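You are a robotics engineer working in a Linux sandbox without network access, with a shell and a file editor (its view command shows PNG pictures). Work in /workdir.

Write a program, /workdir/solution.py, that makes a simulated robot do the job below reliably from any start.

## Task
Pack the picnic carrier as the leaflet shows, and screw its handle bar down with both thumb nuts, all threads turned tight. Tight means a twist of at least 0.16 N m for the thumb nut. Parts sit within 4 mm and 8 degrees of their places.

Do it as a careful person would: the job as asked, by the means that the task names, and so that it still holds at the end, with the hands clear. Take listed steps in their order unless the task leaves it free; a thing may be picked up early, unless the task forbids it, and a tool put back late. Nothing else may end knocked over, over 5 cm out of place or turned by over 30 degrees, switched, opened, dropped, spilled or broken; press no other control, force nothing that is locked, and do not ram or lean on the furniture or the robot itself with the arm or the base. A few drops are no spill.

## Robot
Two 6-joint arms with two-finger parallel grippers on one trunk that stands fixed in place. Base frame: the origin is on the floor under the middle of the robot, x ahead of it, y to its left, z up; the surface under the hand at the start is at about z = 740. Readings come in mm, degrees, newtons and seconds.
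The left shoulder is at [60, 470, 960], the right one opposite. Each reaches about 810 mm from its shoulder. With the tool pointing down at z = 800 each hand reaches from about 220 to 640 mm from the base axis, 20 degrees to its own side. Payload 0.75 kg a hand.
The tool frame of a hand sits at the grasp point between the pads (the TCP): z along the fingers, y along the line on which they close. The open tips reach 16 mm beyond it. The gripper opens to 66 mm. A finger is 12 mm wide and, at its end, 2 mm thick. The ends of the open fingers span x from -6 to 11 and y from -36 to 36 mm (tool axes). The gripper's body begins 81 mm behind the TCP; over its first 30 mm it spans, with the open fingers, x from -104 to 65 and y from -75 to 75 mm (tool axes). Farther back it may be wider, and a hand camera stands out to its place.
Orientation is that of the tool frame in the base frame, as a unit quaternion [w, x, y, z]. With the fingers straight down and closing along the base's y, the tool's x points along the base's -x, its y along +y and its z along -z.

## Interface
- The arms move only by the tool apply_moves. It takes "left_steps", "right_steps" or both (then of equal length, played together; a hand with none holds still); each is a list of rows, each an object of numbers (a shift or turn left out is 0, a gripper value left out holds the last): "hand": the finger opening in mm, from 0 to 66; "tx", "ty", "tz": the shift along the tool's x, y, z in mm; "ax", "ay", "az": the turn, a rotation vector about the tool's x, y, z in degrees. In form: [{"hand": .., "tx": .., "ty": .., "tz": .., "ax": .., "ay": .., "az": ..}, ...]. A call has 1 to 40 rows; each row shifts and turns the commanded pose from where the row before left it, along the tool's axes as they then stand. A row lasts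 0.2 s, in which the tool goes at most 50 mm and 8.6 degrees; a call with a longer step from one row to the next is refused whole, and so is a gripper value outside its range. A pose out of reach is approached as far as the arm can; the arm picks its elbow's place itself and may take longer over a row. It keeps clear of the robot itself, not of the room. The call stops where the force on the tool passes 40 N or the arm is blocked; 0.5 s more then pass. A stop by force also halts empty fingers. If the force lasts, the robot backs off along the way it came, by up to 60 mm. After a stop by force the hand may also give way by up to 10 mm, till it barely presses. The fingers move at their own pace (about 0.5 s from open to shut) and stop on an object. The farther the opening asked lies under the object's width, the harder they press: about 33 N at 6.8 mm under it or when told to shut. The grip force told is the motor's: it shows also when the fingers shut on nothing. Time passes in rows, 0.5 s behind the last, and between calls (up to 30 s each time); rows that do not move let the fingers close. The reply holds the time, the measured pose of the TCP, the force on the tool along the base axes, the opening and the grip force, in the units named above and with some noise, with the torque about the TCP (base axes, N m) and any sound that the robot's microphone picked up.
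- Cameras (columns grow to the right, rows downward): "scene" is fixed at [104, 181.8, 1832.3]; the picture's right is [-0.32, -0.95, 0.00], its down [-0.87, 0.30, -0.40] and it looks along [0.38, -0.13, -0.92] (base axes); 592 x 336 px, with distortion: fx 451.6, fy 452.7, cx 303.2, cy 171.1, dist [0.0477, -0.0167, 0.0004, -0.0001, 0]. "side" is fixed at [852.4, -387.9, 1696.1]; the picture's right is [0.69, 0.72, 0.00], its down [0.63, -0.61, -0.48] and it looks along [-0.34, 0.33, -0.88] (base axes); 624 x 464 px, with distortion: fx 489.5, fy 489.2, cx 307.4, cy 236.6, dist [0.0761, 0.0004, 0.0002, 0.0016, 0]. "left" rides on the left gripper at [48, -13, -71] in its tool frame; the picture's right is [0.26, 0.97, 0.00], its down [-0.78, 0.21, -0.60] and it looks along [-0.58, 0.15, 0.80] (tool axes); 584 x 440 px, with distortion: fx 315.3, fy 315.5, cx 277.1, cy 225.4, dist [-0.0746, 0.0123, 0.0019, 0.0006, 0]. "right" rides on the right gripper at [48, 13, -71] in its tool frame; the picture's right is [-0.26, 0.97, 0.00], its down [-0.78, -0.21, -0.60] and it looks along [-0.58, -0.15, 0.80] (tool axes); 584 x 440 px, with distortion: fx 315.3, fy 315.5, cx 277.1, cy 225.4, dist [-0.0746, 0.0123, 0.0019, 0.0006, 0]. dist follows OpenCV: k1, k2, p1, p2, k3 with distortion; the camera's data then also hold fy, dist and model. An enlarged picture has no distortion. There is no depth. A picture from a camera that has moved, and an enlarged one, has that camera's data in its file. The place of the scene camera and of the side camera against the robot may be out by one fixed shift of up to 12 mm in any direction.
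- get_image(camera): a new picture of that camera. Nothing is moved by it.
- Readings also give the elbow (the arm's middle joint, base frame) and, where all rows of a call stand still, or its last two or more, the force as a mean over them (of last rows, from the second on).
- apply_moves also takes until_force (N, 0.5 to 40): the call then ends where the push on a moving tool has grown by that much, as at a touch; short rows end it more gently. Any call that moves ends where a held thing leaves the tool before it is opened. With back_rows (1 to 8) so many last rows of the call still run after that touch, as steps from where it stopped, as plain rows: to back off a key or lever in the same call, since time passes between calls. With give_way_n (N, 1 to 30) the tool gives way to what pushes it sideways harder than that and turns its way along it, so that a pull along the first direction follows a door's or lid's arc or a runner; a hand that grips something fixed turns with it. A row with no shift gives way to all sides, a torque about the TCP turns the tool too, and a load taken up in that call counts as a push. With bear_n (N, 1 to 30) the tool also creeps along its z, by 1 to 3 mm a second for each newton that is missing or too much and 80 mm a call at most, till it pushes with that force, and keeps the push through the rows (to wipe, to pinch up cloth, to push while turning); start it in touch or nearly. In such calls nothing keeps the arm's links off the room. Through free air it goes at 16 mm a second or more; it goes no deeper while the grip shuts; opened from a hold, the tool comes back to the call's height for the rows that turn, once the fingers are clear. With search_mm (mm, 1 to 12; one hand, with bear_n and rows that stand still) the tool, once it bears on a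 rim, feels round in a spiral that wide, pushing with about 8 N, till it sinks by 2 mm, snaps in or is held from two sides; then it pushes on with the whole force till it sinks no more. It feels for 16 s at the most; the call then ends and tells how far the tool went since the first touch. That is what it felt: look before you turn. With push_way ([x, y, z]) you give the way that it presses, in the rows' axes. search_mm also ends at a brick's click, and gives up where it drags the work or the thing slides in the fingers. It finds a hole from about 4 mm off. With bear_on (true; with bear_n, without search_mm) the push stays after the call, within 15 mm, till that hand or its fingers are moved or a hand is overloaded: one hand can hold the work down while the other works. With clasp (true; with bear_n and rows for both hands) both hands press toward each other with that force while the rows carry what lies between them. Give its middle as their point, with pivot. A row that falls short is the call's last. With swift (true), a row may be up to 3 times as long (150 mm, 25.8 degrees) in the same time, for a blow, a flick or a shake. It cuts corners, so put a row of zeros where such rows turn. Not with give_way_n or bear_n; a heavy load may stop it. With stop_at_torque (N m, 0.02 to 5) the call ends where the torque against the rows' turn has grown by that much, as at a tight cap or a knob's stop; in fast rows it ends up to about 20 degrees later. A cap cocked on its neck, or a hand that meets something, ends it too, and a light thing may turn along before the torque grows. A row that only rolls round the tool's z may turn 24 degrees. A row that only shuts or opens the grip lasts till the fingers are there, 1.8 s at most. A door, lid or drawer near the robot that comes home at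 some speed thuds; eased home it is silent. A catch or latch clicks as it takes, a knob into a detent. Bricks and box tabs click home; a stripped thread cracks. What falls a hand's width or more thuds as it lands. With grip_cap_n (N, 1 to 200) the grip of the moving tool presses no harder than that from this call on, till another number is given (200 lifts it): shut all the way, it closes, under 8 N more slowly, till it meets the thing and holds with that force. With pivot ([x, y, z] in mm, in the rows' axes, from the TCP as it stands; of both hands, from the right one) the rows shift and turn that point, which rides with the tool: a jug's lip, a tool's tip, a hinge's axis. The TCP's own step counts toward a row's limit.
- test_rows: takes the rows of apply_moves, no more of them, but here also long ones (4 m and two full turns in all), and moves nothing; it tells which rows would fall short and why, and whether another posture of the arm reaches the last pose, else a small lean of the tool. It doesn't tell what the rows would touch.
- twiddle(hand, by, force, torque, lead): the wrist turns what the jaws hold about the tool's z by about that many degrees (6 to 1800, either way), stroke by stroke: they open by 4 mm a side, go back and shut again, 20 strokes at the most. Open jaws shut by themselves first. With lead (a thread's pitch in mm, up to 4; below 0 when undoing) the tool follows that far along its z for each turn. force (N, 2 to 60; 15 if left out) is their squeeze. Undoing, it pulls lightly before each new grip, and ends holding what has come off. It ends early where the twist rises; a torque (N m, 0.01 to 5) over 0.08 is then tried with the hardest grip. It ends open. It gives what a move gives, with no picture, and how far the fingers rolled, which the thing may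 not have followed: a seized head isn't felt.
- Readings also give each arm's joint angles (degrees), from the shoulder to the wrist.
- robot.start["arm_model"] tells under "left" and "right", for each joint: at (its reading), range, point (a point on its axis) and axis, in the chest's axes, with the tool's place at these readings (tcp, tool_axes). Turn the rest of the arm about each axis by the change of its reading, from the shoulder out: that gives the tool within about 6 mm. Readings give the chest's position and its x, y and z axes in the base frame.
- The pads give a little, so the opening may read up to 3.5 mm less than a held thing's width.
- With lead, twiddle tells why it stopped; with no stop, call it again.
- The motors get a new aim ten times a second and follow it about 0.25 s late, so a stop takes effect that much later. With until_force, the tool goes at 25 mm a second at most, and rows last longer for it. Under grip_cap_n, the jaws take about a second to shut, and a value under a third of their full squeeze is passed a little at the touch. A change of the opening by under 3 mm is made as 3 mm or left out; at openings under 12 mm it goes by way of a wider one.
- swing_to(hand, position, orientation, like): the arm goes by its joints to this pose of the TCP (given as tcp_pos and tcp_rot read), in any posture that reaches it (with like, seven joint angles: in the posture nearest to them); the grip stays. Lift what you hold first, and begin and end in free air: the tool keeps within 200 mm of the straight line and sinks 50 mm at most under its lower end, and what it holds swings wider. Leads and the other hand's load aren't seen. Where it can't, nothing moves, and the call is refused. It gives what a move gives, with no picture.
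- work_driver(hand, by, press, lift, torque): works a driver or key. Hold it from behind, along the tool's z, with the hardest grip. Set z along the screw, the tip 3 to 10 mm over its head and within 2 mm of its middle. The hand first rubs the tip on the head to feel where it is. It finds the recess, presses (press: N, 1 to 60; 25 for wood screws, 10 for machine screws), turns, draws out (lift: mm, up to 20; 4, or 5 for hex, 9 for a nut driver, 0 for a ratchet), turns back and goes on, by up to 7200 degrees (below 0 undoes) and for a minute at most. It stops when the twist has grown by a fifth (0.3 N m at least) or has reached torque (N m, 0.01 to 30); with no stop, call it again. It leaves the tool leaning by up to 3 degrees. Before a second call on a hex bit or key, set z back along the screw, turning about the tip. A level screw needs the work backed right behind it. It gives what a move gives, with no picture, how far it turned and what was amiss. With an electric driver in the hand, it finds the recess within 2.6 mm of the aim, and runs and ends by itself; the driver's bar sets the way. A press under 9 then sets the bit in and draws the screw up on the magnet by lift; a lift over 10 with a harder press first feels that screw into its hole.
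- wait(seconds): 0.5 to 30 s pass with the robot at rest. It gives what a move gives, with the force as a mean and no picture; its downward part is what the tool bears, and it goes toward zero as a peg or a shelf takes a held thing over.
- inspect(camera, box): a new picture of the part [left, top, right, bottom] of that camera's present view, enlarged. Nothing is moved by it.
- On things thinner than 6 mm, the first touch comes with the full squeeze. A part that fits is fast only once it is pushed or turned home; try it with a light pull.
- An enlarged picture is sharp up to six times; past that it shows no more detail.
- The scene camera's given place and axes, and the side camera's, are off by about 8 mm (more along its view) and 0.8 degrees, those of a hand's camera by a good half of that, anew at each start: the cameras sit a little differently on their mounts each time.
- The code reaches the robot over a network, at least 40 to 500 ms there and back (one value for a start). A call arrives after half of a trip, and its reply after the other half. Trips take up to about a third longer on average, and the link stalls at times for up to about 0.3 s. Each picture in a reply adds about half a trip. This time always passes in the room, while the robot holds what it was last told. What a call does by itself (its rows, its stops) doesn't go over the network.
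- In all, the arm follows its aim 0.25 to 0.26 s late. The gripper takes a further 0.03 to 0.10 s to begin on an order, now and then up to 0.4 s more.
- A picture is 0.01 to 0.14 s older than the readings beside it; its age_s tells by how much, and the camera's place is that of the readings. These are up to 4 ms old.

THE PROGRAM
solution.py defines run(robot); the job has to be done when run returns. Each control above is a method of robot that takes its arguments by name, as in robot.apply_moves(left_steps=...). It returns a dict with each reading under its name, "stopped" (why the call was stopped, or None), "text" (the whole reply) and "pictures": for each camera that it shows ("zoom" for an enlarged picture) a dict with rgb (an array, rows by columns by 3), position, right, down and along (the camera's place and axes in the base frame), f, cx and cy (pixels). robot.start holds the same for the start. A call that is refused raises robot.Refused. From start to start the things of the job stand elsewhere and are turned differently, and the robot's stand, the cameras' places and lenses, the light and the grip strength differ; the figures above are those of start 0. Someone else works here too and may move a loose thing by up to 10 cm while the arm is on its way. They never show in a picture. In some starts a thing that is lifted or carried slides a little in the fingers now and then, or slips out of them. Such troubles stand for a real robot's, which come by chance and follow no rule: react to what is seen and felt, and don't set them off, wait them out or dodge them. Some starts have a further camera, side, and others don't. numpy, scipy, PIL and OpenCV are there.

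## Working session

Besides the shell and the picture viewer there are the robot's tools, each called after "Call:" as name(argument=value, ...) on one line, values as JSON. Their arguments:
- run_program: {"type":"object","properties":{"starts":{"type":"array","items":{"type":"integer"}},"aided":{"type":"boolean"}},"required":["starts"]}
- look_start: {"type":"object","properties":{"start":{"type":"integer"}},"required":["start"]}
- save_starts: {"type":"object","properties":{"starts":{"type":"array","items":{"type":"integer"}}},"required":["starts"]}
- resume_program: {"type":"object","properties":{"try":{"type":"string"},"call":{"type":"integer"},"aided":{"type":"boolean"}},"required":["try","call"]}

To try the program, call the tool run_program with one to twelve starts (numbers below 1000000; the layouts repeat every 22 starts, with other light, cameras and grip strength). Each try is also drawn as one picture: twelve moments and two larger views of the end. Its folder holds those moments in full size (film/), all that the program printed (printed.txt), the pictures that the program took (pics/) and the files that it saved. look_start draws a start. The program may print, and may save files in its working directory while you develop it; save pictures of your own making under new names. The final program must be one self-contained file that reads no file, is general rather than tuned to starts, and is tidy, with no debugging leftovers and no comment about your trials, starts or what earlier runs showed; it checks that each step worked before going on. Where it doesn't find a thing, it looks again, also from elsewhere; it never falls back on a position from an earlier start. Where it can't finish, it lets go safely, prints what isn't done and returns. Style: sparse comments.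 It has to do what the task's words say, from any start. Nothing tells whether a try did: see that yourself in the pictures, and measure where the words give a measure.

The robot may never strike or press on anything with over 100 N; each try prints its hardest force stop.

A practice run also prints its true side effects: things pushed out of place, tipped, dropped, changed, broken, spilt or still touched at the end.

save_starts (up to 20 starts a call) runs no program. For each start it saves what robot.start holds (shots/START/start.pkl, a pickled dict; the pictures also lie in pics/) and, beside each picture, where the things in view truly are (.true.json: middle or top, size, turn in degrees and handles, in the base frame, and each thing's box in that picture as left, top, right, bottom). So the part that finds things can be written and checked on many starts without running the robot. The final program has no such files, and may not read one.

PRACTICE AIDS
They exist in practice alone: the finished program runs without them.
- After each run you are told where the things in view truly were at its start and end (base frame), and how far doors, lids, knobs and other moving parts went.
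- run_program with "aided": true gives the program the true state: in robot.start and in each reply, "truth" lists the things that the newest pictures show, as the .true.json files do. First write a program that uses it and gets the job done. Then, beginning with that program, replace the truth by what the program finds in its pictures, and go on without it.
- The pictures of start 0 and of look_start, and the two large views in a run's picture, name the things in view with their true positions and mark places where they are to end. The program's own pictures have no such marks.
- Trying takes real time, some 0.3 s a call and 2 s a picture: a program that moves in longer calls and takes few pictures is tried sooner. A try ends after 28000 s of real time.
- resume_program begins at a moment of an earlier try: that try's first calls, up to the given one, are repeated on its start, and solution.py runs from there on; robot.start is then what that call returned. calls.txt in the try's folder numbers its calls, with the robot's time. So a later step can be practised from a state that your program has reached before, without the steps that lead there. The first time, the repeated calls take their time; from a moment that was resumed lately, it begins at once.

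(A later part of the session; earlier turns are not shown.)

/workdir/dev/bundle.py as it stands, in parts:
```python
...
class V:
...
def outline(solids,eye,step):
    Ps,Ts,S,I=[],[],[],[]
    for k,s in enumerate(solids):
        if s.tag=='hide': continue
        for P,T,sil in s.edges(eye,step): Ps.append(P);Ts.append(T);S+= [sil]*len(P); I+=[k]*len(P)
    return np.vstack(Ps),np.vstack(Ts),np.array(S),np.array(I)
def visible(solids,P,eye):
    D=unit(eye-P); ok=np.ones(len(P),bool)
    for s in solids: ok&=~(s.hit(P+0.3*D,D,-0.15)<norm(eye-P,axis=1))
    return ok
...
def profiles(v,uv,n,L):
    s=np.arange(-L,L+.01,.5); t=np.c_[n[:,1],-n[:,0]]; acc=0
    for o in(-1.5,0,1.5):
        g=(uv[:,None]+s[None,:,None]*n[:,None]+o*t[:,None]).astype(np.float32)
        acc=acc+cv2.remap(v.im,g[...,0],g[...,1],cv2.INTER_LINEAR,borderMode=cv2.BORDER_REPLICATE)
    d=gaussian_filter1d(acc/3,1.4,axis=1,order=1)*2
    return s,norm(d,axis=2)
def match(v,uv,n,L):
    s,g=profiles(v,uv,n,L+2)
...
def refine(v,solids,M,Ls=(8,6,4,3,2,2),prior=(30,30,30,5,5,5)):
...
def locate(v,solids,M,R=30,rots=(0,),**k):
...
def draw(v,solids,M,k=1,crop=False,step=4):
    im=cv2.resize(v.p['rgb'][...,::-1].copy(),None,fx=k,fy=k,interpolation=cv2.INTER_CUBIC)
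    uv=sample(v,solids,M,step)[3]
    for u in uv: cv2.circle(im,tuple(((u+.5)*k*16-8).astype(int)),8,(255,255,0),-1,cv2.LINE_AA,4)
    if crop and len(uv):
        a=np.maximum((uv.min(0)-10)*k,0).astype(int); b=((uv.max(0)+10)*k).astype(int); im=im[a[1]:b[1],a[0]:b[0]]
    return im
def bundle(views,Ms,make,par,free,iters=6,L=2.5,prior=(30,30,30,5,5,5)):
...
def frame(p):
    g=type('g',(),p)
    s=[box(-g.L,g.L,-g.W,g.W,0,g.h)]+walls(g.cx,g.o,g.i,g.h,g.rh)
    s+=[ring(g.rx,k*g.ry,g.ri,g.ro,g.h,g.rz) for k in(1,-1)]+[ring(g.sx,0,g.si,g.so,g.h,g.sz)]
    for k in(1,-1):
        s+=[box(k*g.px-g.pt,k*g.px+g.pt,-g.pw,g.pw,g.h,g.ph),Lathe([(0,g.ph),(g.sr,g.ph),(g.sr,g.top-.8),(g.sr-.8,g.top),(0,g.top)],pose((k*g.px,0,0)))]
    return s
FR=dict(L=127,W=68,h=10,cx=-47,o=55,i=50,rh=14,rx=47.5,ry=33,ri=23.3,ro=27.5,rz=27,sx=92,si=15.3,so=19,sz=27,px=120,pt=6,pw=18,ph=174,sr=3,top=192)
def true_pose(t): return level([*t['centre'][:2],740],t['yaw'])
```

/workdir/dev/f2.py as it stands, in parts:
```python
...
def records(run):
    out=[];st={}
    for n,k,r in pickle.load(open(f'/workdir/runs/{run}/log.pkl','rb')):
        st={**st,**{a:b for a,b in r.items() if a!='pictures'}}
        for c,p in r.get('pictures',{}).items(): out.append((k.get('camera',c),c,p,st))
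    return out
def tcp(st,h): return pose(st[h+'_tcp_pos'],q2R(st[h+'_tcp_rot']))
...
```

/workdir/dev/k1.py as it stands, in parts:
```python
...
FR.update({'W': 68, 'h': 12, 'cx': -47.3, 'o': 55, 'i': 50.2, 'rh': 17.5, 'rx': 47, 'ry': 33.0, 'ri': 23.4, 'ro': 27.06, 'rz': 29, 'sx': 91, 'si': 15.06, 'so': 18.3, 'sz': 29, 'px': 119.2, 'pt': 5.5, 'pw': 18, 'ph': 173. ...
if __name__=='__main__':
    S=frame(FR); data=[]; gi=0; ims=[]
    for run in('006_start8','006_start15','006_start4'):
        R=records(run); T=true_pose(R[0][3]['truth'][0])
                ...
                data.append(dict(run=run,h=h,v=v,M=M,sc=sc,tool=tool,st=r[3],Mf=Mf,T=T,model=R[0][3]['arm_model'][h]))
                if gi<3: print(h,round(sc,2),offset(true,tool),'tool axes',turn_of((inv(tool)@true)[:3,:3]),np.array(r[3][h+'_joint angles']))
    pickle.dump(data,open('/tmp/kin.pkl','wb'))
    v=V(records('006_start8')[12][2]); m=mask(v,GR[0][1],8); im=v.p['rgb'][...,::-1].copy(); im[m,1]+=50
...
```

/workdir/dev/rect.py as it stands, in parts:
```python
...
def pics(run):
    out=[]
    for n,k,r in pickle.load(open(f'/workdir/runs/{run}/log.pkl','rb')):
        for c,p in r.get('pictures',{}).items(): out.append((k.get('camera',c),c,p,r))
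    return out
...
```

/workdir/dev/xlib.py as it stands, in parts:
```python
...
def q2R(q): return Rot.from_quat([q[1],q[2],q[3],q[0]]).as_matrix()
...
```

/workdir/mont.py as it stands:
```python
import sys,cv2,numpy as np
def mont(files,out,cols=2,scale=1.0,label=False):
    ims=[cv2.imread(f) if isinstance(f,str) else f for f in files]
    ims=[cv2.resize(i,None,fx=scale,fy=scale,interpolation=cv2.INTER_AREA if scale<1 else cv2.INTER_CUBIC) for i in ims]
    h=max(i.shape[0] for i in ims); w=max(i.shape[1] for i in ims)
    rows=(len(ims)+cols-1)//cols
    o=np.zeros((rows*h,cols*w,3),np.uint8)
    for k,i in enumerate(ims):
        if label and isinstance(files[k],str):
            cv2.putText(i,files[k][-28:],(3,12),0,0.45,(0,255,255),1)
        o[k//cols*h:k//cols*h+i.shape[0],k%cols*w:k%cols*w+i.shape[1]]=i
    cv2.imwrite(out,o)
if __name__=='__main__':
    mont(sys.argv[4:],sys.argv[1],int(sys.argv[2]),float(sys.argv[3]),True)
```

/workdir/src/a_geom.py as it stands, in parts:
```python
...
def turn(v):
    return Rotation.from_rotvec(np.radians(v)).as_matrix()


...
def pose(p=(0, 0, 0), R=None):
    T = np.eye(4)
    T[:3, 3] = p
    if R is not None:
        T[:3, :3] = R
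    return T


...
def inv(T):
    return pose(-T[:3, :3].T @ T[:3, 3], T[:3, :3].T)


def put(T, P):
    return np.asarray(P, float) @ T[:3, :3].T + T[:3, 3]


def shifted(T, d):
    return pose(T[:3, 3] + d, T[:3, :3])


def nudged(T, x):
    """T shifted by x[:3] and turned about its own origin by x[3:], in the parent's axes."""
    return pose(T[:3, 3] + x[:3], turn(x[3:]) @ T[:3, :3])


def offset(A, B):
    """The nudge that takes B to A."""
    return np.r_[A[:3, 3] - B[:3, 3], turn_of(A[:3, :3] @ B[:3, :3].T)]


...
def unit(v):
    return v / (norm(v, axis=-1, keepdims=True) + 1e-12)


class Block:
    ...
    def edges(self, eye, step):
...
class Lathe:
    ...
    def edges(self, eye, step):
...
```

View /tmp/m.png

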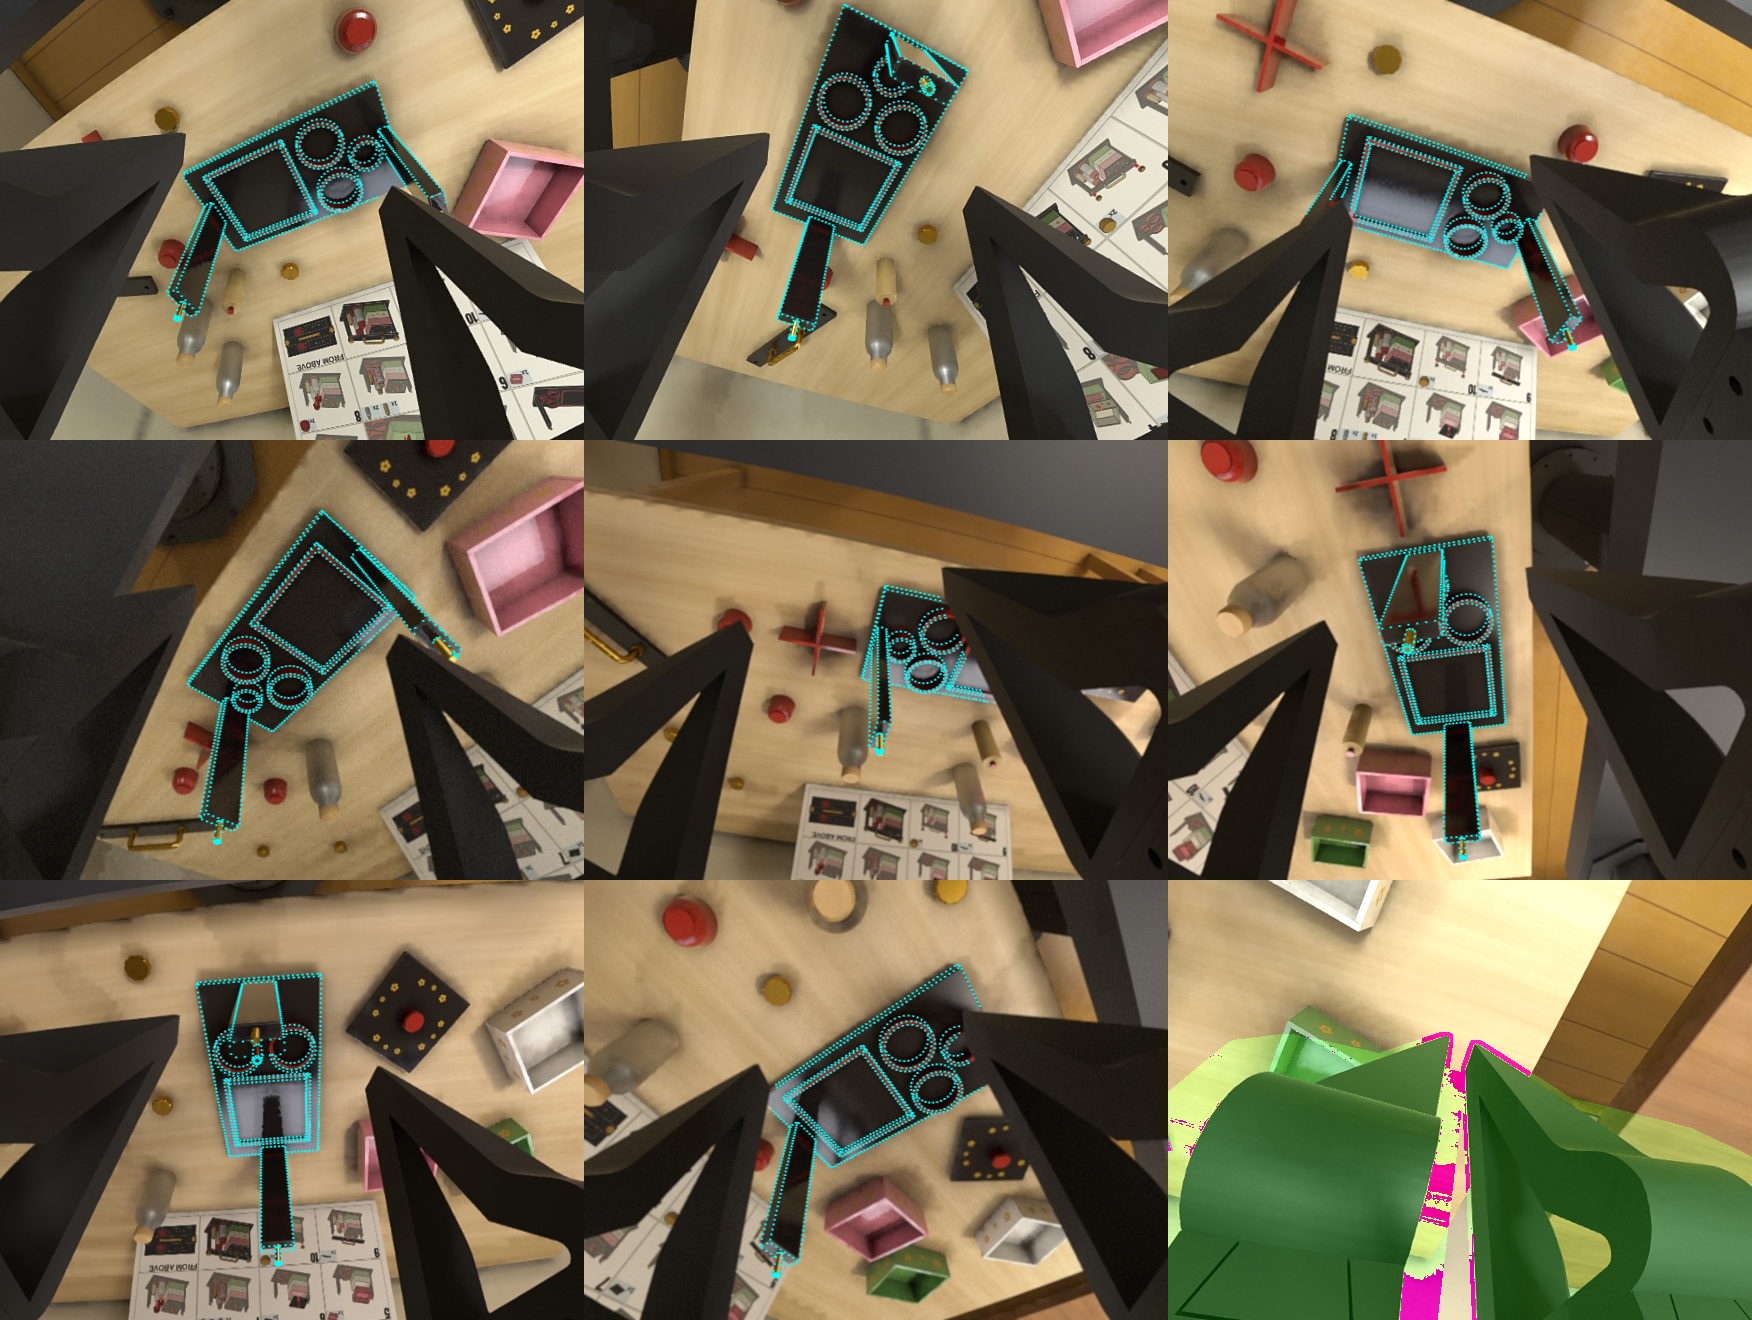

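```bash
cd /workdir; cat > dev/k2.py <<'E'
from k1 import *
data=[d for d in pickle.load(open('/tmp/kin.pkl','rb')) if d['sc']>.5]
sub=data[::3]
par={**FR,'ph':171,'top':188}
for L in(4,3,2):
    par,Ms=bundle([d['v'] for d in sub],[d['M'] for d in sub],frame,par,[k for k in FR if k not in('L',)],3,L)
pickle.dump(par,open('/tmp/fr.pkl','wb'))
ims=[]
for d,M in list(zip(sub,Ms))[::3][:12]:
    v=d['v'];im=draw(v,frame(par),M,4,step=6)
    best=max((put(M,[s*119,0,180]) for s in(1,-1)),key=lambda q:-q[2]+(-1e3 if not(40<v.px(q)[0]<540 and 40<v.px(q)[1]<400) else 0)); u=(np.clip(v.px(best),40,[540,400])*4).astype(int)
    ims.append(im[u[1]-160:u[1]+160,u[0]-160:u[0]+160])
mont(ims,'/tmp/m.png',4)
E
cd dev; export OMP_NUM_THREADS=1 OPENBLAS_NUM_THREADS=1; time python3 k2.py
```

```text
{'W': 67.61, 'h': 9.0, 'cx': -47.25, 'o': 55.32, 'i': 50.07, 'rh': 14.5, 'rx': 47.11, 'ry': 33.11, 'ri': 23.07, 'ro': 27.32, 'rz': 26.0, 'sx': 91.14, 'si': 14.75, 'so': 18.47, 'sz': 26.0, 'px': 119.58, 'pt': 5.51, 'pw': 17.57, 'ph': 168.0, 'sr': 2.98, 'top': 185.0}
{'W': 67.67, 'h': 6.69, 'cx': -47.21, 'o': 55.33, 'i': 49.99, 'rh': 12.08, 'rx': 47.08, 'ry': 33.1, 'ri': 23.04, 'ro': 27.31, 'rz': 23.04, 'sx': 91.09, 'si': 14.74, 'so': 18.49, 'sz': 23.11, 'px': 119.56, 'pt': 5.5, 'pw': 17.56, 'ph': 166.15, 'sr': 3.04, 'top': 182.26}
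{'W': 67.75, 'h': 4.16, 'cx': -47.11, 'o': 55.3, 'i': 50.01, 'rh': 9.85, 'rx': 47.18, 'ry': 33.1, 'ri': 23.05, 'ro': 27.25, 'rz': 21.01, 'sx': 91.13, 'si': 14.8, 'so': 18.38, 'sz': 20.88, 'px': 119.61, 'pt': 5.47, 'pw': 17.59, 'ph': 163.61, 'sr': 3.07, 'top': 179.26}
real	0m33.590s
user	0m33.211s
sys	0m0.415s
```

View /tmp/m.png

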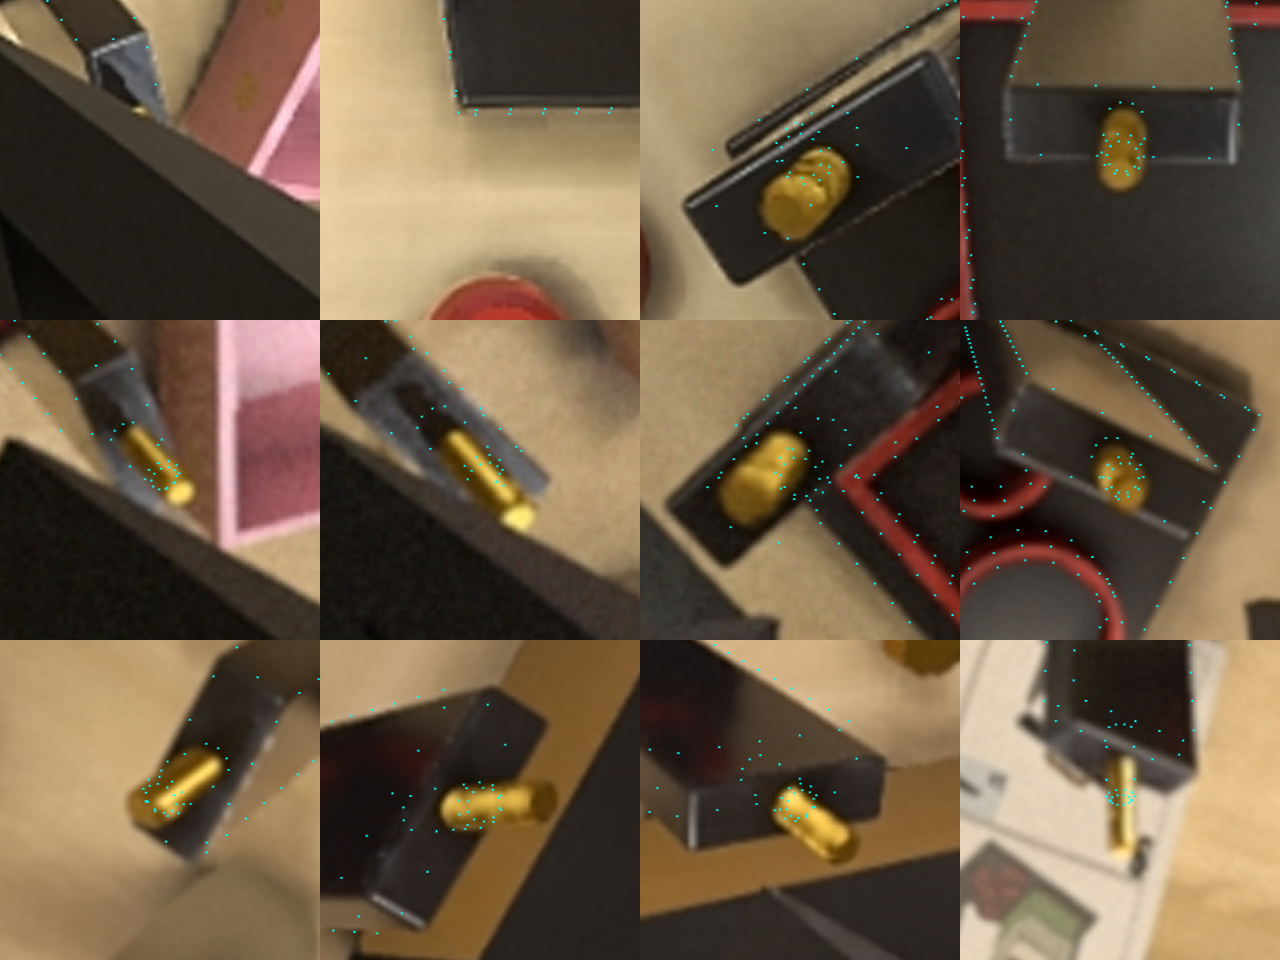

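```bash
cd /workdir/dev; sed -i "s/par={\*\*FR,'ph':171,'top':188}/par={**FR,'ph':173.4,'top':191.5,'px':119.7}/; s/not in('L',)/not in('L','h')/" k2.py; export OMP_NUM_THREADS=1 OPENBLAS_NUM_THREADS=1; time python3 k2.py
```

```text
{'W': 67.36, 'cx': -47.36, 'o': 55.45, 'i': 50.27, 'rh': 15.51, 'rx': 47.27, 'ry': 33.19, 'ri': 23.05, 'ro': 27.39, 'rz': 26.61, 'sx': 91.37, 'si': 14.71, 'so': 18.53, 'sz': 26.75, 'px': 119.9, 'pt': 5.52, 'pw': 17.59, 'ph': 170.79, 'sr': 2.81, 'top': 190.0}
{'W': 67.24, 'cx': -47.31, 'o': 55.49, 'i': 50.27, 'rh': 14.92, 'rx': 47.34, 'ry': 33.18, 'ri': 23.0, 'ro': 27.43, 'rz': 26.19, 'sx': 91.45, 'si': 14.67, 'so': 18.57, 'sz': 26.4, 'px': 119.97, 'pt': 5.53, 'pw': 17.59, 'ph': 169.97, 'sr': 2.79, 'top': 189.38}
{'W': 67.21, 'cx': -47.27, 'o': 55.49, 'i': 50.19, 'rh': 15.21, 'rx': 47.29, 'ry': 33.17, 'ri': 22.95, 'ro': 27.44, 'rz': 26.38, 'sx': 91.41, 'si': 14.64, 'so': 18.58, 'sz': 26.49, 'px': 119.97, 'pt': 5.52, 'pw': 17.62, 'ph': 169.79, 'sr': 2.81, 'top': 189.33}
real	0m30.254s
user	0m29.930s
sys	0m0.380s
```

View /tmp/m.png

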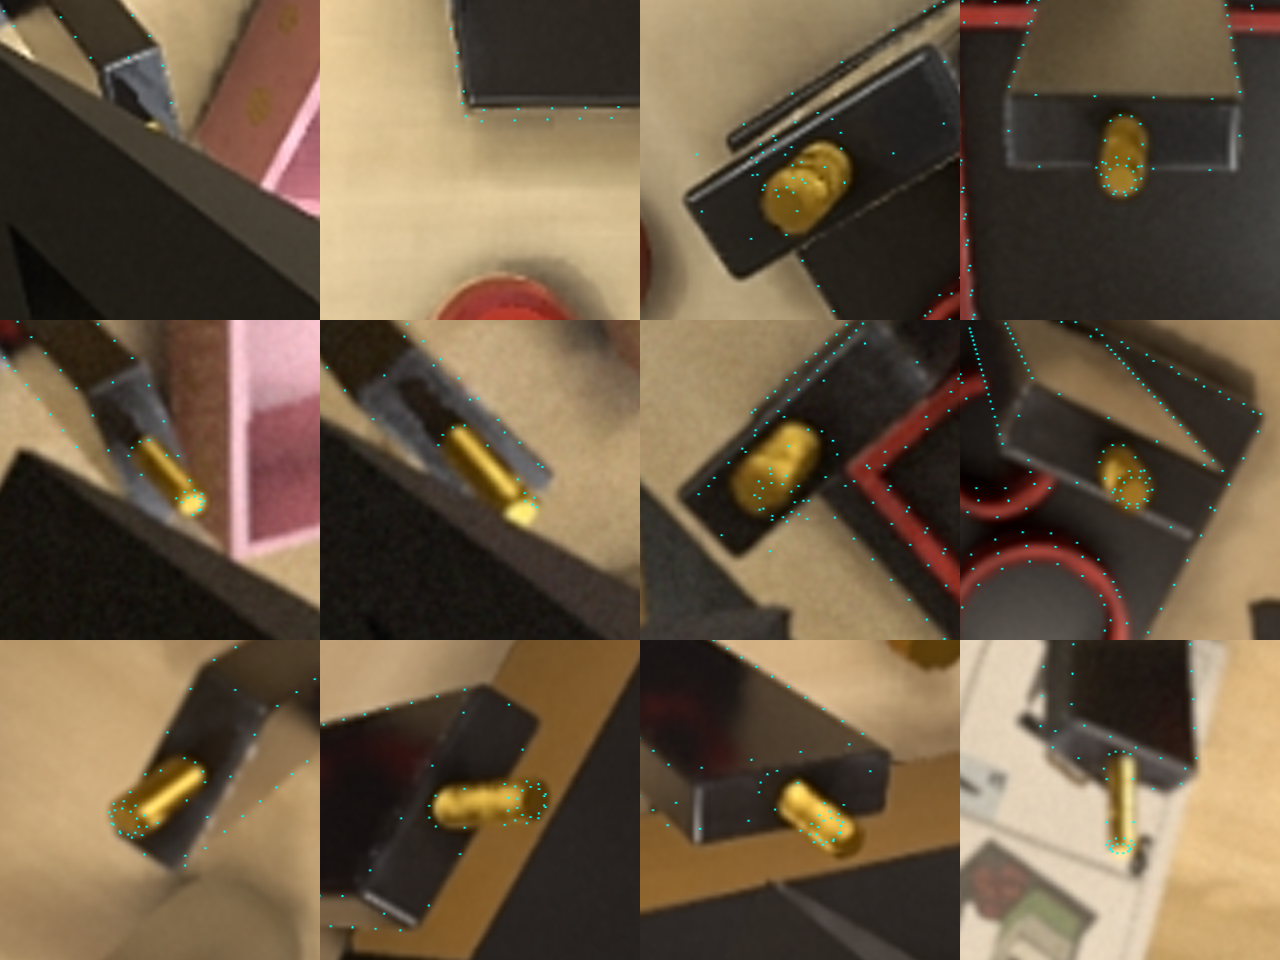

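```bash
cd /workdir/dev; python3 - <<'E'
s=open('bundle.py').read()
s=s.replace("for P,T,sil in s.edges(eye,step): Ps.append(P);","for P,T,sil in s.edges(eye,step):\n            if s.tag=='stand':\n                lo=s.corners[:,2].min() if isinstance(s,Block) else s.profile[:,1].min()+s.at[2,3]\n                ok=P[:,2]>lo+.1; P,T=P[ok],T[ok]\n            Ps.append(P);")
s=s.replace("    return s\nFR=","    for x in s: x.tag='stand'\n    return s\nFR=")
open('bundle.py','w').write(s)
E
cat > k3.py <<'E'
from k1 import *
data=[d for d in pickle.load(open('/tmp/kin.pkl','rb')) if d['sc']>.5]
sub=data[::3]; views=[d['v'] for d in sub]; Ms=[d['M'] for d in sub]
par={**FR,'ph':172,'top':191.5,'px':119.7,'rh':16,'rz':27.5,'sz':27.5}
for run in('005_start0','005_start8','006_start15','006_start4'):
    P=pics(run); T=true_pose(P[0][3]['truth'][0]); Zs=[p for p in P if p[1]=='zoom']
    for p in (Zs[0],Zs[14 if '005' in run else 1]):
        v=V(p[2]); M,sc=locate(v,frame(par),inv(v.T)@T,60,(-1.5,0,1.5)); views+=[v]*2;Ms+=[M]*2
for L in(3,2,2,2):
    par,Ms=bundle(views,Ms,frame,par,[k for k in FR if k not in('L','h')],3,L)
pickle.dump(par,open('/tmp/fr.pkl','wb'))
for d in data: d['M'],d['sc']=refine(d['v'],frame(par),d['M'],(4,3,2,2,1.5))
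pickle.dump([{k:v for k,v in d.items() if k!='v'} for d in data],open('/tmp/kin2.pkl','wb'))
E
cat > k4.py <<'E'
from k1 import *
from scipy.optimize import least_squares
data=pickle.load(open('/tmp/kin2.pkl','rb'))
IX=[0,1,3,4,5,6]
def fk(m,q,full=False):
    T=np.eye(4); ax=[];pt=[]
    for j,k in enumerate(IX):
        a=unit(np.array(m['axis'][k])); p=np.array(m['point'][k])+[0,0,960]; ax.append(T[:3,:3]@a); pt.append(put(T,p))
        R=turn(a*(q[j]-m['at'][k])); T=T@pose(p-R@p,R)
    u,_,v=np.linalg.svd(np.array(m['tool_axes']).T)
    T=T@pose(np.array(m['tcp'])+[0,0,960],u@v)
    return (T,np.array(ax),np.array(pt)) if full else T
def grav(m,q):
    T,ax,pt=fk(m,q,True); com=[(pt[1]+pt[2])/2,(pt[2]+pt[4])/2,(pt[4]+T[:3,3])/2]; ms=[.8,.9,.8]
    return np.array([sum(mm*9.8e-3*ax[j]@np.cross(c-pt[j],-Z) for c,mm,first in zip(com,ms,(1,2,5)) if j<=first) for j in range(6)])
if __name__=='__main__':
  for run in('006_start8','006_start15','006_start4'):
    for h in('left','right'):
        D=[d for d in data if d['run']==run and d['h']==h and d['sc']>.55]; m=D[0]['model']
        Q=[np.array(d['st'][h+'_joint angles'])[IX] for d in D]
        e=np.array([offset(fk(m,q),tcp(d['st'],h)) for q,d in zip(Q,D)]); e2=np.array([offset(d['tool'],tcp(d['st'],h)) for d in D])
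        print(run,h,len(D),'fk-read',e.mean(0),e.std(0),'pic-read',e2.mean(0),e2.std(0))
        G=[grav(m,q) for q in Q]
        for name,act in(('joint',np.r_[np.ones(6),np.zeros(6),np.ones(6),np.ones(6),np.zeros(3)]),('joint+grav',np.r_[np.ones(24),np.zeros(3)]),('baserot',np.r_[np.zeros(12),np.ones(15)]),('all',np.ones(27))):
            sg=np.r_[[3]*6,[0,1,1,1,1,0],[2,2,2,.4,.4,.4],[1,1,.3,.03,.03,.5],[3,3,3]]*act
            def res(y):
                x=y*sg; out=[]
                for q,g,d in zip(Q,G,D):
                    t=fk(m,q+x[:6]+x[6:12]*g)@inv(fk(m,q))@d['tool']; t=nudged(t,np.r_[0,0,0,x[24:]])
                    true=nudged(d['T'],x[18:24])@inv(d['M'])@inv(pose(x[12:15],turn(x[15:18]))@inv(d['Mf']))
                    out.append(offset(true,t)/[.5,.5,.5,.15,.15,.15])
                return np.r_[np.concatenate(out),y]
            s=least_squares(res,np.zeros(27),loss='soft_l1'); r=res(s.x)[:-27].reshape(-1,6)*[.5,.5,.5,.15,.15,.15]; x=s.x*sg
            print('  ',name.ljust(10),'rms',1.48*np.median(abs(r),0),'dq',x[:6],'g',x[7:11],'cam',x[12:18],'fr',x[[18,19,23]],x[24:])
E
export OMP_NUM_THREADS=1 OPENBLAS_NUM_THREADS=1; time python3 k3.py; time python3 k4.py
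```

```text
{'W': 67.98, 'cx': -47.15, 'o': 55.31, 'i': 50.03, 'rh': 18.03, 'rx': 47.13, 'ry': 33.12, 'ri': 22.99, 'ro': 27.29, 'rz': 28.9, 'sx': 91.17, 'si': 14.74, 'so': 18.42, 'sz': 28.86, 'px': 119.54, 'pt': 5.47, 'pw': 17.71, 'ph': 172.31, 'sr': 2.82, 'top': 192.08}
{'W': 67.94, 'cx': -47.16, 'o': 55.26, 'i': 49.98, 'rh': 18.14, 'rx': 47.02, 'ry': 33.07, 'ri': 22.88, 'ro': 27.24, 'rz': 29.29, 'sx': 91.0, 'si': 14.65, 'so': 18.41, 'sz': 29.28, 'px': 119.33, 'pt': 5.42, 'pw': 17.69, 'ph': 172.38, 'sr': 2.83, 'top': 192.11}
{'W': 67.94, 'cx': -47.17, 'o': 55.26, 'i': 49.97, 'rh': 18.18, 'rx': 47.0, 'ry': 33.06, 'ri': 22.88, 'ro': 27.24, 'rz': 29.34, 'sx': 90.98, 'si': 14.65, 'so': 18.4, 'sz': 29.32, 'px': 119.31, 'pt': 5.4, 'pw': 17.7, 'ph': 172.42, 'sr': 2.83, 'top': 192.12}
{'W': 67.94, 'cx': -47.17, 'o': 55.25, 'i': 49.97, 'rh': 18.18, 'rx': 47.0, 'ry': 33.06, 'ri': 22.88, 'ro': 27.24, 'rz': 29.34, 'sx': 90.98, 'si': 14.65, 'so': 18.41, 'sz': 29.32, 'px': 119.31, 'pt': 5.4, 'pw': 17.7, 'ph': 172.44, 'sr': 2.83, 'top': 192.13}
006_start8 left 20 fk-read [ 0.05  0.06  0.08 -0.02 -0.01  0.01] [0.25 0.24 0.31 0.06 0.06 0.06] pic-read [-0.83  0.97 -0.13 -0.09  0.   -0.06] [0.92 1.   0.23 0.07 0.09 0.04]
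   joint      rms [0.43 0.55 0.48 0.1  0.06 0.07] dq [-0.71 -0.06 -0.57  2.51  0.46  0.79] g [0. 0. 0. 0.] cam [ 1.1   1.78 -0.04  0.01  0.17 -0.01] fr [ 0.36 -0.24 -0.26] [0. 0. 0.]
   joint+grav rms [0.38 0.49 0.56 0.1  0.05 0.07] dq [-0.72  0.14 -0.98  2.52  0.47  0.77] g [-0.02  0.08 -0.02  0.  ] cam [ 1.14  1.76 -0.19  0.    0.19 -0.01] fr [ 0.62 -0.49 -0.27] [0. 0. 0.]
   baserot    rms [0.59 0.93 0.51 0.15 0.15 0.35] dq [0. 0. 0. 0. 0. 0.] g [0. 0. 0. 0.] cam [ 1.25  1.84 -3.54 -0.16  0.25 -0.01] fr [ 2.09  1.95 -0.35] [-1.95  1.82  1.37]
   all        rms [0.38 0.52 0.56 0.11 0.05 0.06] dq [-0.62  0.17 -1.03  2.22  0.47  0.76] g [-0.02  0.09 -0.02 -0.05] cam [ 1.1   1.73 -0.17 -0.02  0.18 -0.01] fr [ 0.72 -0.55 -0.32] [-0.21  0.25  0.06]
006_start8 right 16 fk-read [ 0.06  0.07  0.08  0.01 -0.02  0.01] [0.23 0.24 0.3  0.07 0.06 0.06] pic-read [-0.43 -0.34 -0.2  -0.01  0.04  0.06] [0.37 0.45 0.18 0.09 0.07 0.04]
   joint      rms [0.38 0.75 0.76 0.12 0.1  0.09] dq [-1.05 -0.44  0.61  2.81 -0.29  1.77] g [0. 0. 0. 0.] cam [ 2.08 -0.57 -0.87 -0.24  0.27  0.03] fr [-0.3  -0.22 -0.23] [0. 0. 0.]
   joint+grav rms [0.39 0.75 0.69 0.12 0.1  0.09] dq [-1.05 -0.35  1.5   2.82 -0.34  1.76] g [-0.01 -0.23  0.02  0.17] cam [ 2.07 -0.59 -1.01 -0.24  0.26  0.03] fr [-0.33 -0.26 -0.22] [0. 0. 0.]
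   baserot    rms [1.14 0.99 0.83 0.14 0.41 0.48] dq [0. 0. 0. 0. 0. 0.] g [0. 0. 0. 0.] cam [ 2.69  0.35 -1.79 -0.    0.06  0.22] fr [-0.51  0.47 -0.14] [ 1.7   2.49 -2.5 ]
   all        rms [0.4  0.76 0.54 0.12 0.07 0.06] dq [-1.08 -0.66  1.23  2.96 -0.65  1.27] g [ 0.   -0.12  0.01 -0.07] cam [ 1.92 -0.38  0.09 -0.18  0.22  0.02] fr [ 0.01  0.24 -0.37] [-0.43  0.22 -0.61]
006_start15 left 20 fk-read [-0.04  0.02 -0.12  0.01  0.02 -0.01] [0.19 0.18 0.23 0.07 0.05 0.06] pic-read [ 0.68  0.61  0.08  0.03  0.01 -0.02] [0.74 0.86 0.29 0.06 0.07 0.06]
   joint      rms [0.63 0.71 0.62 0.24 0.15 0.1 ] dq [-0.45 -0.17 -0.47  0.4   2.08 -4.39] g [-0. -0. -0. -0.] cam [-0.72 -0.17  1.07 -0.31  0.4   0.05] fr [-0.86  0.59  0.52] [0. 0. 0.]
   joint+grav rms [0.76 0.87 0.58 0.19 0.15 0.08] dq [-0.48  0.05 -1.74  0.37  2.15 -4.44] g [-0.03  0.29  0.01  0.42] cam [-0.52 -0.32  1.65 -0.28  0.48  0.04] fr [-0.58  0.31  0.5 ] [0. 0. 0.]
   baserot    rms [1.19 1.31 1.11 0.16 0.22 0.08] dq [0. 0. 0. 0. 0. 0.] g [0. 0. 0. 0.] cam [-0.85 -0.43 -2.38 -0.34  0.35  3.71] fr [ 0.26 -5.23  0.49] [ 0.98  1.12 -0.27]
   all        rms [0.73 0.86 0.64 0.22 0.2  0.09] dq [-0.19  0.54 -1.06 -0.35  2.71 -5.82] g [-0.05  0.02 -0.   -0.1 ] cam [-0.91 -0.41  0.83 -0.52  0.58  0.05] fr [-0.48  0.31  0.42] [-1.08  0.42  1.66]
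006_start15 right 22 fk-read [ 0.13  0.05 -0.05  0.02  0.   -0.01] [0.24 0.2  0.26 0.06 0.06 0.06] pic-read [-0.21  0.25  0.22  0.07  0.05  0.02] [0.37 0.27 0.14 0.05 0.05 0.05]
   joint      rms [0.48 0.63 0.49 0.12 0.11 0.1 ] dq [ 0.15 -0.16  0.29 -1.07  0.37 -1.24] g [ 0.  0.  0. -0.] cam [ 1.    0.42  0.68 -0.08  0.33 -0.02] fr [-0.81 -2.83 -0.18] [0. 0. 0.]
   joint+grav rms [0.51 0.7  0.5  0.13 0.1  0.1 ] dq [ 0.17 -0.    0.68 -1.07  0.38 -1.24] g [-0.02 -0.13 -0.03  0.4 ] cam [ 1.06  0.39  0.74 -0.08  0.34 -0.02] fr [-0.78 -2.6  -0.17] [0. 0. 0.]
   baserot    rms [0.62 0.65 0.56 0.13 0.1  0.13] dq [0. 0. 0. 0. 0. 0.] g [0. 0. 0. 0.] cam [ 0.62  0.18  0.99 -0.25  0.28 -0.58] fr [-1.58  0.63 -0.1 ] [-1.06 -0.86  0.94]
   all        rms [0.48 0.66 0.51 0.08 0.08 0.09] dq [ 0.06 -0.18 -0.18 -0.69  0.04 -1.  ] g [-0.01  0.13 -0.02 -0.15] cam [ 0.8   0.34  1.14 -0.16  0.26 -0.02] fr [-0.67 -1.56 -0.16] [-0.62 -0.22  0.36]
006_start4 left 18 fk-read [ 0.04 -0.04 -0.17 -0.01 -0.01  0.01] [0.32 0.24 0.26 0.06 0.06 0.06] pic-read [ 0.4   0.75  0.13  0.04 -0.12 -0.06] [0.77 0.74 0.23 0.1  0.07 0.06]
   joint      rms [0.59 0.4  0.39 0.12 0.13 0.11] dq [-1.93  0.2  -0.52  3.81  2.81  0.52] g [ 0. -0. -0.  0.] cam [ 1.    1.42 -0.31 -0.23 -0.15 -0.01] fr [-1.58  1.27  0.51] [0. 0. 0.]
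   joint+grav rms [0.67 0.44 0.48 0.1  0.16 0.11] dq [-1.92  0.74  0.7   3.82  2.73  0.55] g [-0.05 -0.35  0.01  0.03] cam [ 1.06  1.45 -1.37 -0.24 -0.19 -0.01] fr [-1.09  0.79  0.54] [0. 0. 0.]
   baserot    rms [1.51 1.27 0.91 0.33 0.15 0.68] dq [0. 0. 0. 0. 0. 0.] g [0. 0. 0. 0.] cam [ 1.26  2.13 -1.61 -0.13  0.02 -0.75] fr [-0.25 -6.83 -0.49] [-0.37  4.36  0.59]
   all        rms [0.6  0.45 0.45 0.08 0.14 0.09] dq [-2.04  0.47 -0.03  4.12  2.47  1.12] g [-0.03 -0.13  0.   -0.05] cam [ 1.06  1.59 -0.46 -0.16 -0.25 -0.02] fr [-0.71  0.43  0.53] [ 0.51 -0.09 -0.72]
006_start4 right 22 fk-read [ 0.04  0.04 -0.1  -0.02  0.02 -0.01] [0.21 0.27 0.28 0.06 0.05 0.07] pic-read [-0.17  0.23 -0.14 -0.03 -0.08 -0.04] [0.31 0.48 0.28 0.07 0.06 0.06]
   joint      rms [0.59 0.55 1.27 0.14 0.19 0.09] dq [-0.96  0.35 -0.32  1.63  1.27 -1.22] g [-0. -0.  0. -0.] cam [ 1.59 -0.16 -1.36  0.04  0.25 -0.02] fr [0.12 0.05 0.17] [0. 0. 0.]
   joint+grav rms [0.45 0.49 1.15 0.18 0.17 0.09] dq [-0.95  0.86 -0.16  1.62  1.18 -1.19] g [-0.06 -0.06  0.02 -0.22] cam [ 1.62 -0.19 -2.23  0.03  0.23 -0.02] fr [0.49 0.57 0.16] [0. 0. 0.]
   baserot    rms [0.64 0.59 1.36 0.4  0.2  0.2 ] dq [0. 0. 0. 0. 0. 0.] g [0. 0. 0. 0.] cam [ 1.52  0.18 -0.17  0.13  0.33 -1.5 ] fr [-0.71  4.14  0.59] [-0.09  2.07 -0.93]
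   all        rms [0.43 0.5  1.13 0.17 0.13 0.09] dq [-0.92  1.11  0.25  1.58  1.57 -1.39] g [-0.06 -0.22  0.03 -0.01] cam [ 1.68 -0.18 -2.75  0.05  0.26 -0.02] fr [0.22 0.21 0.13] [ 0.39 -0.19 -0.27]
real	1m8.963s
user	1m8.581s
sys	0m0.424s

real	0m58.022s
user	0m57.915s
sys	0m0.064s
```

```bash
cd /workdir/dev; cat > k5.py <<'E'
from k4 import *
from xlib import rv
for run in('006_start8','006_start15','006_start4'):
  R=records(run)
  for h in('left','right'):
    rs=[r for r in R if r[0]==h and r[1]==h]
    A=np.vstack([np.c_[V(r[2]).T[:3,:3],np.eye(3)] for r in rs]); b=np.concatenate([r[2]['position']-r[3][h+'_tcp_pos'] for r in rs])
    x=np.linalg.lstsq(A,b,rcond=None)[0]; Rm=Rotation.from_matrix([tcp(r[3],h)[:3,:3].T@V(r[2]).T[:3,:3] for r in rs]).mean()
    print(run,h,'c',Rm.as_matrix()@x[:3],'b',x[3:],'res',(A@x-b).std().round(2),np.degrees(Rm.as_rotvec()))
    CT=pose(Rm.as_matrix()@x[:3],Rm.as_matrix()); B=x[3:]
    D=[d for d in data if d['run']==run and d['h']==h and d['sc']>.55]; m=D[0]['model']
    M0=inv(V(rs[0][2]).T)@tcp(rs[0][3],h)
    for d in D: d['tool']=shifted(d['tool']@inv(M0),-B)@inv(CT)
    Q=[np.array(d['st'][h+'_joint angles'])[IX] for d in D]; G=[grav(m,q) for q in Q]; F=[inv(fk(m,q)) for q in Q]
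    for name,act in(('joint',np.r_[np.ones(6),np.zeros(6),np.ones(12)]),('grav',np.ones(24))):
        sg=np.r_[[3]*6,[0,1,1,1,1,0],[2,2,2,.4,.4,.4],[1,1,.3,.03,.03,.5]]*act; W=np.array([.25,.25,.4,.15,.15,.1])
        def res(y):
            x=y*sg; out=[]
            for q,g,d,f in zip(Q,G,D,F):
                t=fk(m,q+x[:6]+x[6:12]*g)@f@d['tool']
                out.append(offset(t@pose(x[12:15],turn(x[15:18]))@inv(d['Mf'])@d['M'],nudged(d['T'],x[18:24]))/W)
            return np.r_[np.concatenate(out),y]
        s=least_squares(res,np.zeros(24),loss='soft_l1',max_nfev=12); r=res(s.x)[:-24].reshape(-1,6)*W; x=s.x*sg
        print('  ',name.ljust(6),'rms',1.48*np.median(abs(r),0),'dq',x[:6],'g',x[7:11],'cam',x[12:18],'fr',x[[18,19,23]])
E
export OMP_NUM_THREADS=1 OPENBLAS_NUM_THREADS=1; time python3 k5.py
cat > k6.py <<'E'
from k4 import *
def ik(m,T,q):
    q=np.array(q,float)
    for _ in range(20):
        F,ax,pt=fk(m,q,True); J=np.r_[np.radians(np.cross(ax,F[:3,3]-pt)).T,ax.T]
        q+=np.clip(np.linalg.solve(J,offset(T,F)),-10,10)
    return q
for run in('006_start15','006_start4'):
  log=pickle.load(open(f'/workdir/runs/{run}/log.pkl','rb')); st=log[0][2]
  for h in('left','right'):
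    m=st['arm_model'][h]; C=None; E=[]; qp=None
    for n,k,r in log[1:]:
        if n=='swing_to' and k['hand']==h: C=pose(k['position'],q2R(k['orientation'])); dq=None
        elif n=='apply_moves' and h+'_steps' in k and C is not None:
            for row in k[h+'_steps']:
                Cp=C; C=C@pose([row.get(a,0) for a in('tx','ty','tz')],turn([row.get(a,0) for a in('ax','ay','az')]))
        else: continue
        q=np.array(r[h+'_joint angles'])[IX]; qc=ik(m,C,q)
        if qp is not None and abs(qc-q).max()<3: E.append(np.r_[q-qc,qc-qp,grav(m,q)])
        qp=qc
    E=np.array(E); print(run,h,len(E))
    for j in range(6):
        ok=abs(E[:,6+j])>1.5
        if ok.sum()<5: print('  j',j,'mean',E[:,j].mean().round(2),E[:,j].std().round(2)); continue
        A=np.c_[np.sign(E[ok,6+j]),E[ok,12+j],np.ones(ok.sum())]; x=np.linalg.lstsq(A,E[ok,j],rcond=1e-3)[0]; print('  j',j,'lag,grav,const',x,'res',(A@x-E[ok,j]).std().round(2),'mean',E[ok,j].mean().round(2),'g',E[ok,12+j].mean().round(2),E[ok,12+j].std().round(2))
E
python3 k6.py
```

```text
006_start8 left c [ 48.07 -12.7  -71.09] b [ 0.02  1.42 -0.25] res 0.16 [-31.14 -24.    72.47]
   joint  rms [0.28 0.54 0.46 0.18 0.07 0.08] dq [-0.75 -0.28 -0.25  2.5   0.39  0.83] g [-0. -0. -0. -0.] cam [ 1.03  0.15  0.03 -0.01  0.14 -0.01] fr [ 0.1  -0.08 -0.09]
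   grav   rms [0.2  0.43 0.34 0.17 0.08 0.09] dq [-0.78 -0.64 -0.12  2.52  0.22  0.78] g [ 0.03  0.02 -0.    0.07] cam [ 1.13  0.18 -0.02  0.    0.15 -0.01] fr [ 0.1  -0.06 -0.11]
006_start8 right c [ 47.84  12.77 -70.95] b [-0.18 -0.7  -0.36] res 0.16 [-25.64 -33.36 100.86]
   joint  rms [0.37 0.27 0.74 0.15 0.09 0.15] dq [-1.13 -0.44  0.37  2.86 -0.    1.76] g [ 0.  0.  0. -0.] cam [ 1.33  0.55  0.1  -0.22  0.26  0.03] fr [ 0.01  0.16 -0.22]
   grav   rms [1.58 0.78 0.67 0.44 0.32 0.08] dq [-1.06 -0.21  0.13  2.8   0.38  1.5 ] g [-0.01  0.01  0.   -0.04] cam [ 0.22  0.14  0.01 -0.05  0.04  0.03] fr [0.01 0.01 0.04]
006_start15 left c [ 48.08 -12.76 -70.93] b [ 1.22  0.18 -0.09] res 0.17 [-31.16 -23.94  72.39]
   joint  rms [0.22 0.38 0.57 0.15 0.35 0.09] dq [-0.51  0.01 -0.43  0.26  1.75 -4.69] g [-0.  0. -0.  0.] cam [ 1.06  0.56 -0.37 -0.24  0.47  0.08] fr [-0.32  0.27  0.26]
   grav   rms [1.36 1.05 1.23 0.17 1.57 0.56] dq [ 0.57 -0.45  0.18 -0.69  1.48 -3.36] g [ 0.01  0.02 -0.   -0.04] cam [ 0.2  -0.02 -0.08 -0.    0.06  0.06] fr [-0.02 -0.03  0.09]
006_start15 right c [ 48.07  12.65 -70.86] b [-0.56  0.15 -0.01] res 0.17 [-25.71 -33.35 100.73]
   joint  rms [0.32 0.24 0.61 0.13 0.1  0.09] dq [ 0.14  0.23 -0.1  -0.95  0.31 -1.35] g [ 0. -0. -0.  0.] cam [ 0.29  0.48 -0.44 -0.05  0.3  -0.02] fr [-0.11 -0.09 -0.12]
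   grav   rms [0.21 0.28 0.49 0.11 0.11 0.09] dq [ 0.14  0.54 -0.57 -0.94  0.46 -1.28] g [-0.03  0.07  0.    0.07] cam [ 0.4   0.83 -0.21 -0.03  0.31 -0.02] fr [-0.13 -0.1  -0.17]
006_start4 left c [ 48.12 -12.73 -71.16] b [ 0.99  0.58 -0.29] res 0.15 [-31.2  -24.    72.42]
   joint  rms [0.3  0.34 0.44 0.09 0.13 0.1 ] dq [-2.02 -0.23  0.27  3.83  2.38  0.85] g [-0.  0.  0.  0.] cam [ 1.51  0.11 -0.74 -0.28 -0.1  -0.02] fr [-2.28  1.96  1.04]
   grav   rms [1.59 0.97 0.96 0.17 0.54 0.17] dq [-1.94  0.06 -0.01  3.54  2.42  0.24] g [ 0.01 -0.11 -0.   -0.03] cam [ 0.67  1.65 -0.07 -0.24  0.11 -0.  ] fr [-0.09 -0.04  0.19]
006_start4 right c [ 48.15  12.72 -71.84] b [-0.25 -0.03 -1.  ] res 0.24 [-25.72 -33.42 100.78]
   joint  rms [0.28 0.5  0.8  0.22 0.22 0.11] dq [-0.99 -0.02  0.22  1.72  1.01 -0.92] g [ 0.  0. -0. -0.] cam [ 0.85  0.49 -1.19  0.07  0.29 -0.02] fr [-0.42 -0.49 -0.12]
   grav   rms [0.31 0.5  0.83 0.24 0.2  0.09] dq [-0.9   0.3   0.05  1.67  1.3  -0.87] g [-0.03 -0.07  0.   -0.13] cam [ 1.   -0.09 -0.02  0.    0.24 -0.02] fr [-0.04  0.01 -0.06]
006_start15 left 54
  j 0 lag,grav,const [-0.26  0.    0.02] res 0.08 mean -0.0 g 0.0 0.0
  j 1 lag,grav,const [-0.63  0.18 -0.17] res 0.2 mean 0.77 g 5.73 1.39
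  j 2 lag,grav,const [-0.41 -1.19  5.08] res 0.23 mean 0.66 g 3.72 0.12
  j 3 mean -0.03 0.13
  j 4 lag,grav,const [-0.09  0.78 -0.1 ] res 0.13 mean -0.04 g 0.08 0.14
  j 5 lag,grav,const [-0.47 -0.    0.02] res 0.18 mean -0.06 g 0.0 0.0
006_start15 right 54
  j 0 lag,grav,const [-0.27  0.   -0.02] res 0.12 mean 0.02 g 0.0 0.0
  j 1 lag,grav,const [-0.67  0.19 -0.26] res 0.22 mean 0.95 g 6.52 1.37
  j 2 lag,grav,const [-0.54  1.86 -6.38] res 0.46 mean 0.51 g 3.69 0.13
  j 3 mean 0.01 0.14
  j 4 lag,grav,const [0.01 0.21 0.13] res 0.31 mean 0.14 g 0.06 0.13
  j 5 lag,grav,const [-0.43  0.   -0.04] res 0.17 mean 0.05 g -0.0 0.0
006_start4 left 54
  j 0 lag,grav,const [-0.19  0.    0.04] res 0.09 mean 0.03 g 0.0 0.0
  j 1 lag,grav,const [-0.71  0.17 -0.17] res 0.15 mean 0.96 g 6.99 1.58
  j 2 lag,grav,const [-0.42  0.02  0.54] res 0.28 mean 0.6 g 3.71 0.13
  j 3 mean -0.07 0.12
  j 4 lag,grav,const [-0.07  0.84 -0.07] res 0.21 mean -0.02 g 0.08 0.13
  j 5 lag,grav,const [-0.47  0.    0.01] res 0.17 mean -0.07 g 0.0 0.0
006_start4 right 54
  j 0 lag,grav,const [-0.26  0.    0.  ] res 0.11 mean 0.03 g 0.0 0.0
  j 1 lag,grav,const [-0.64  0.13  0.09] res 0.15 mean 0.86 g 6.12 1.32
  j 2 lag,grav,const [-0.48 -0.11  0.99] res 0.16 mean 0.67 g 3.7 0.11
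  j 3 mean -0.03 0.11
  j 4 lag,grav,const [-0.15  0.2   0.01] res 0.18 mean 0.03 g 0.06 0.12
  j 5 lag,grav,const [-0.36  0.   -0.  ] res 0.17 mean 0.07 g -0.0 0.0
real	0m11.702s
user	0m11.527s
sys	0m0.112s
```

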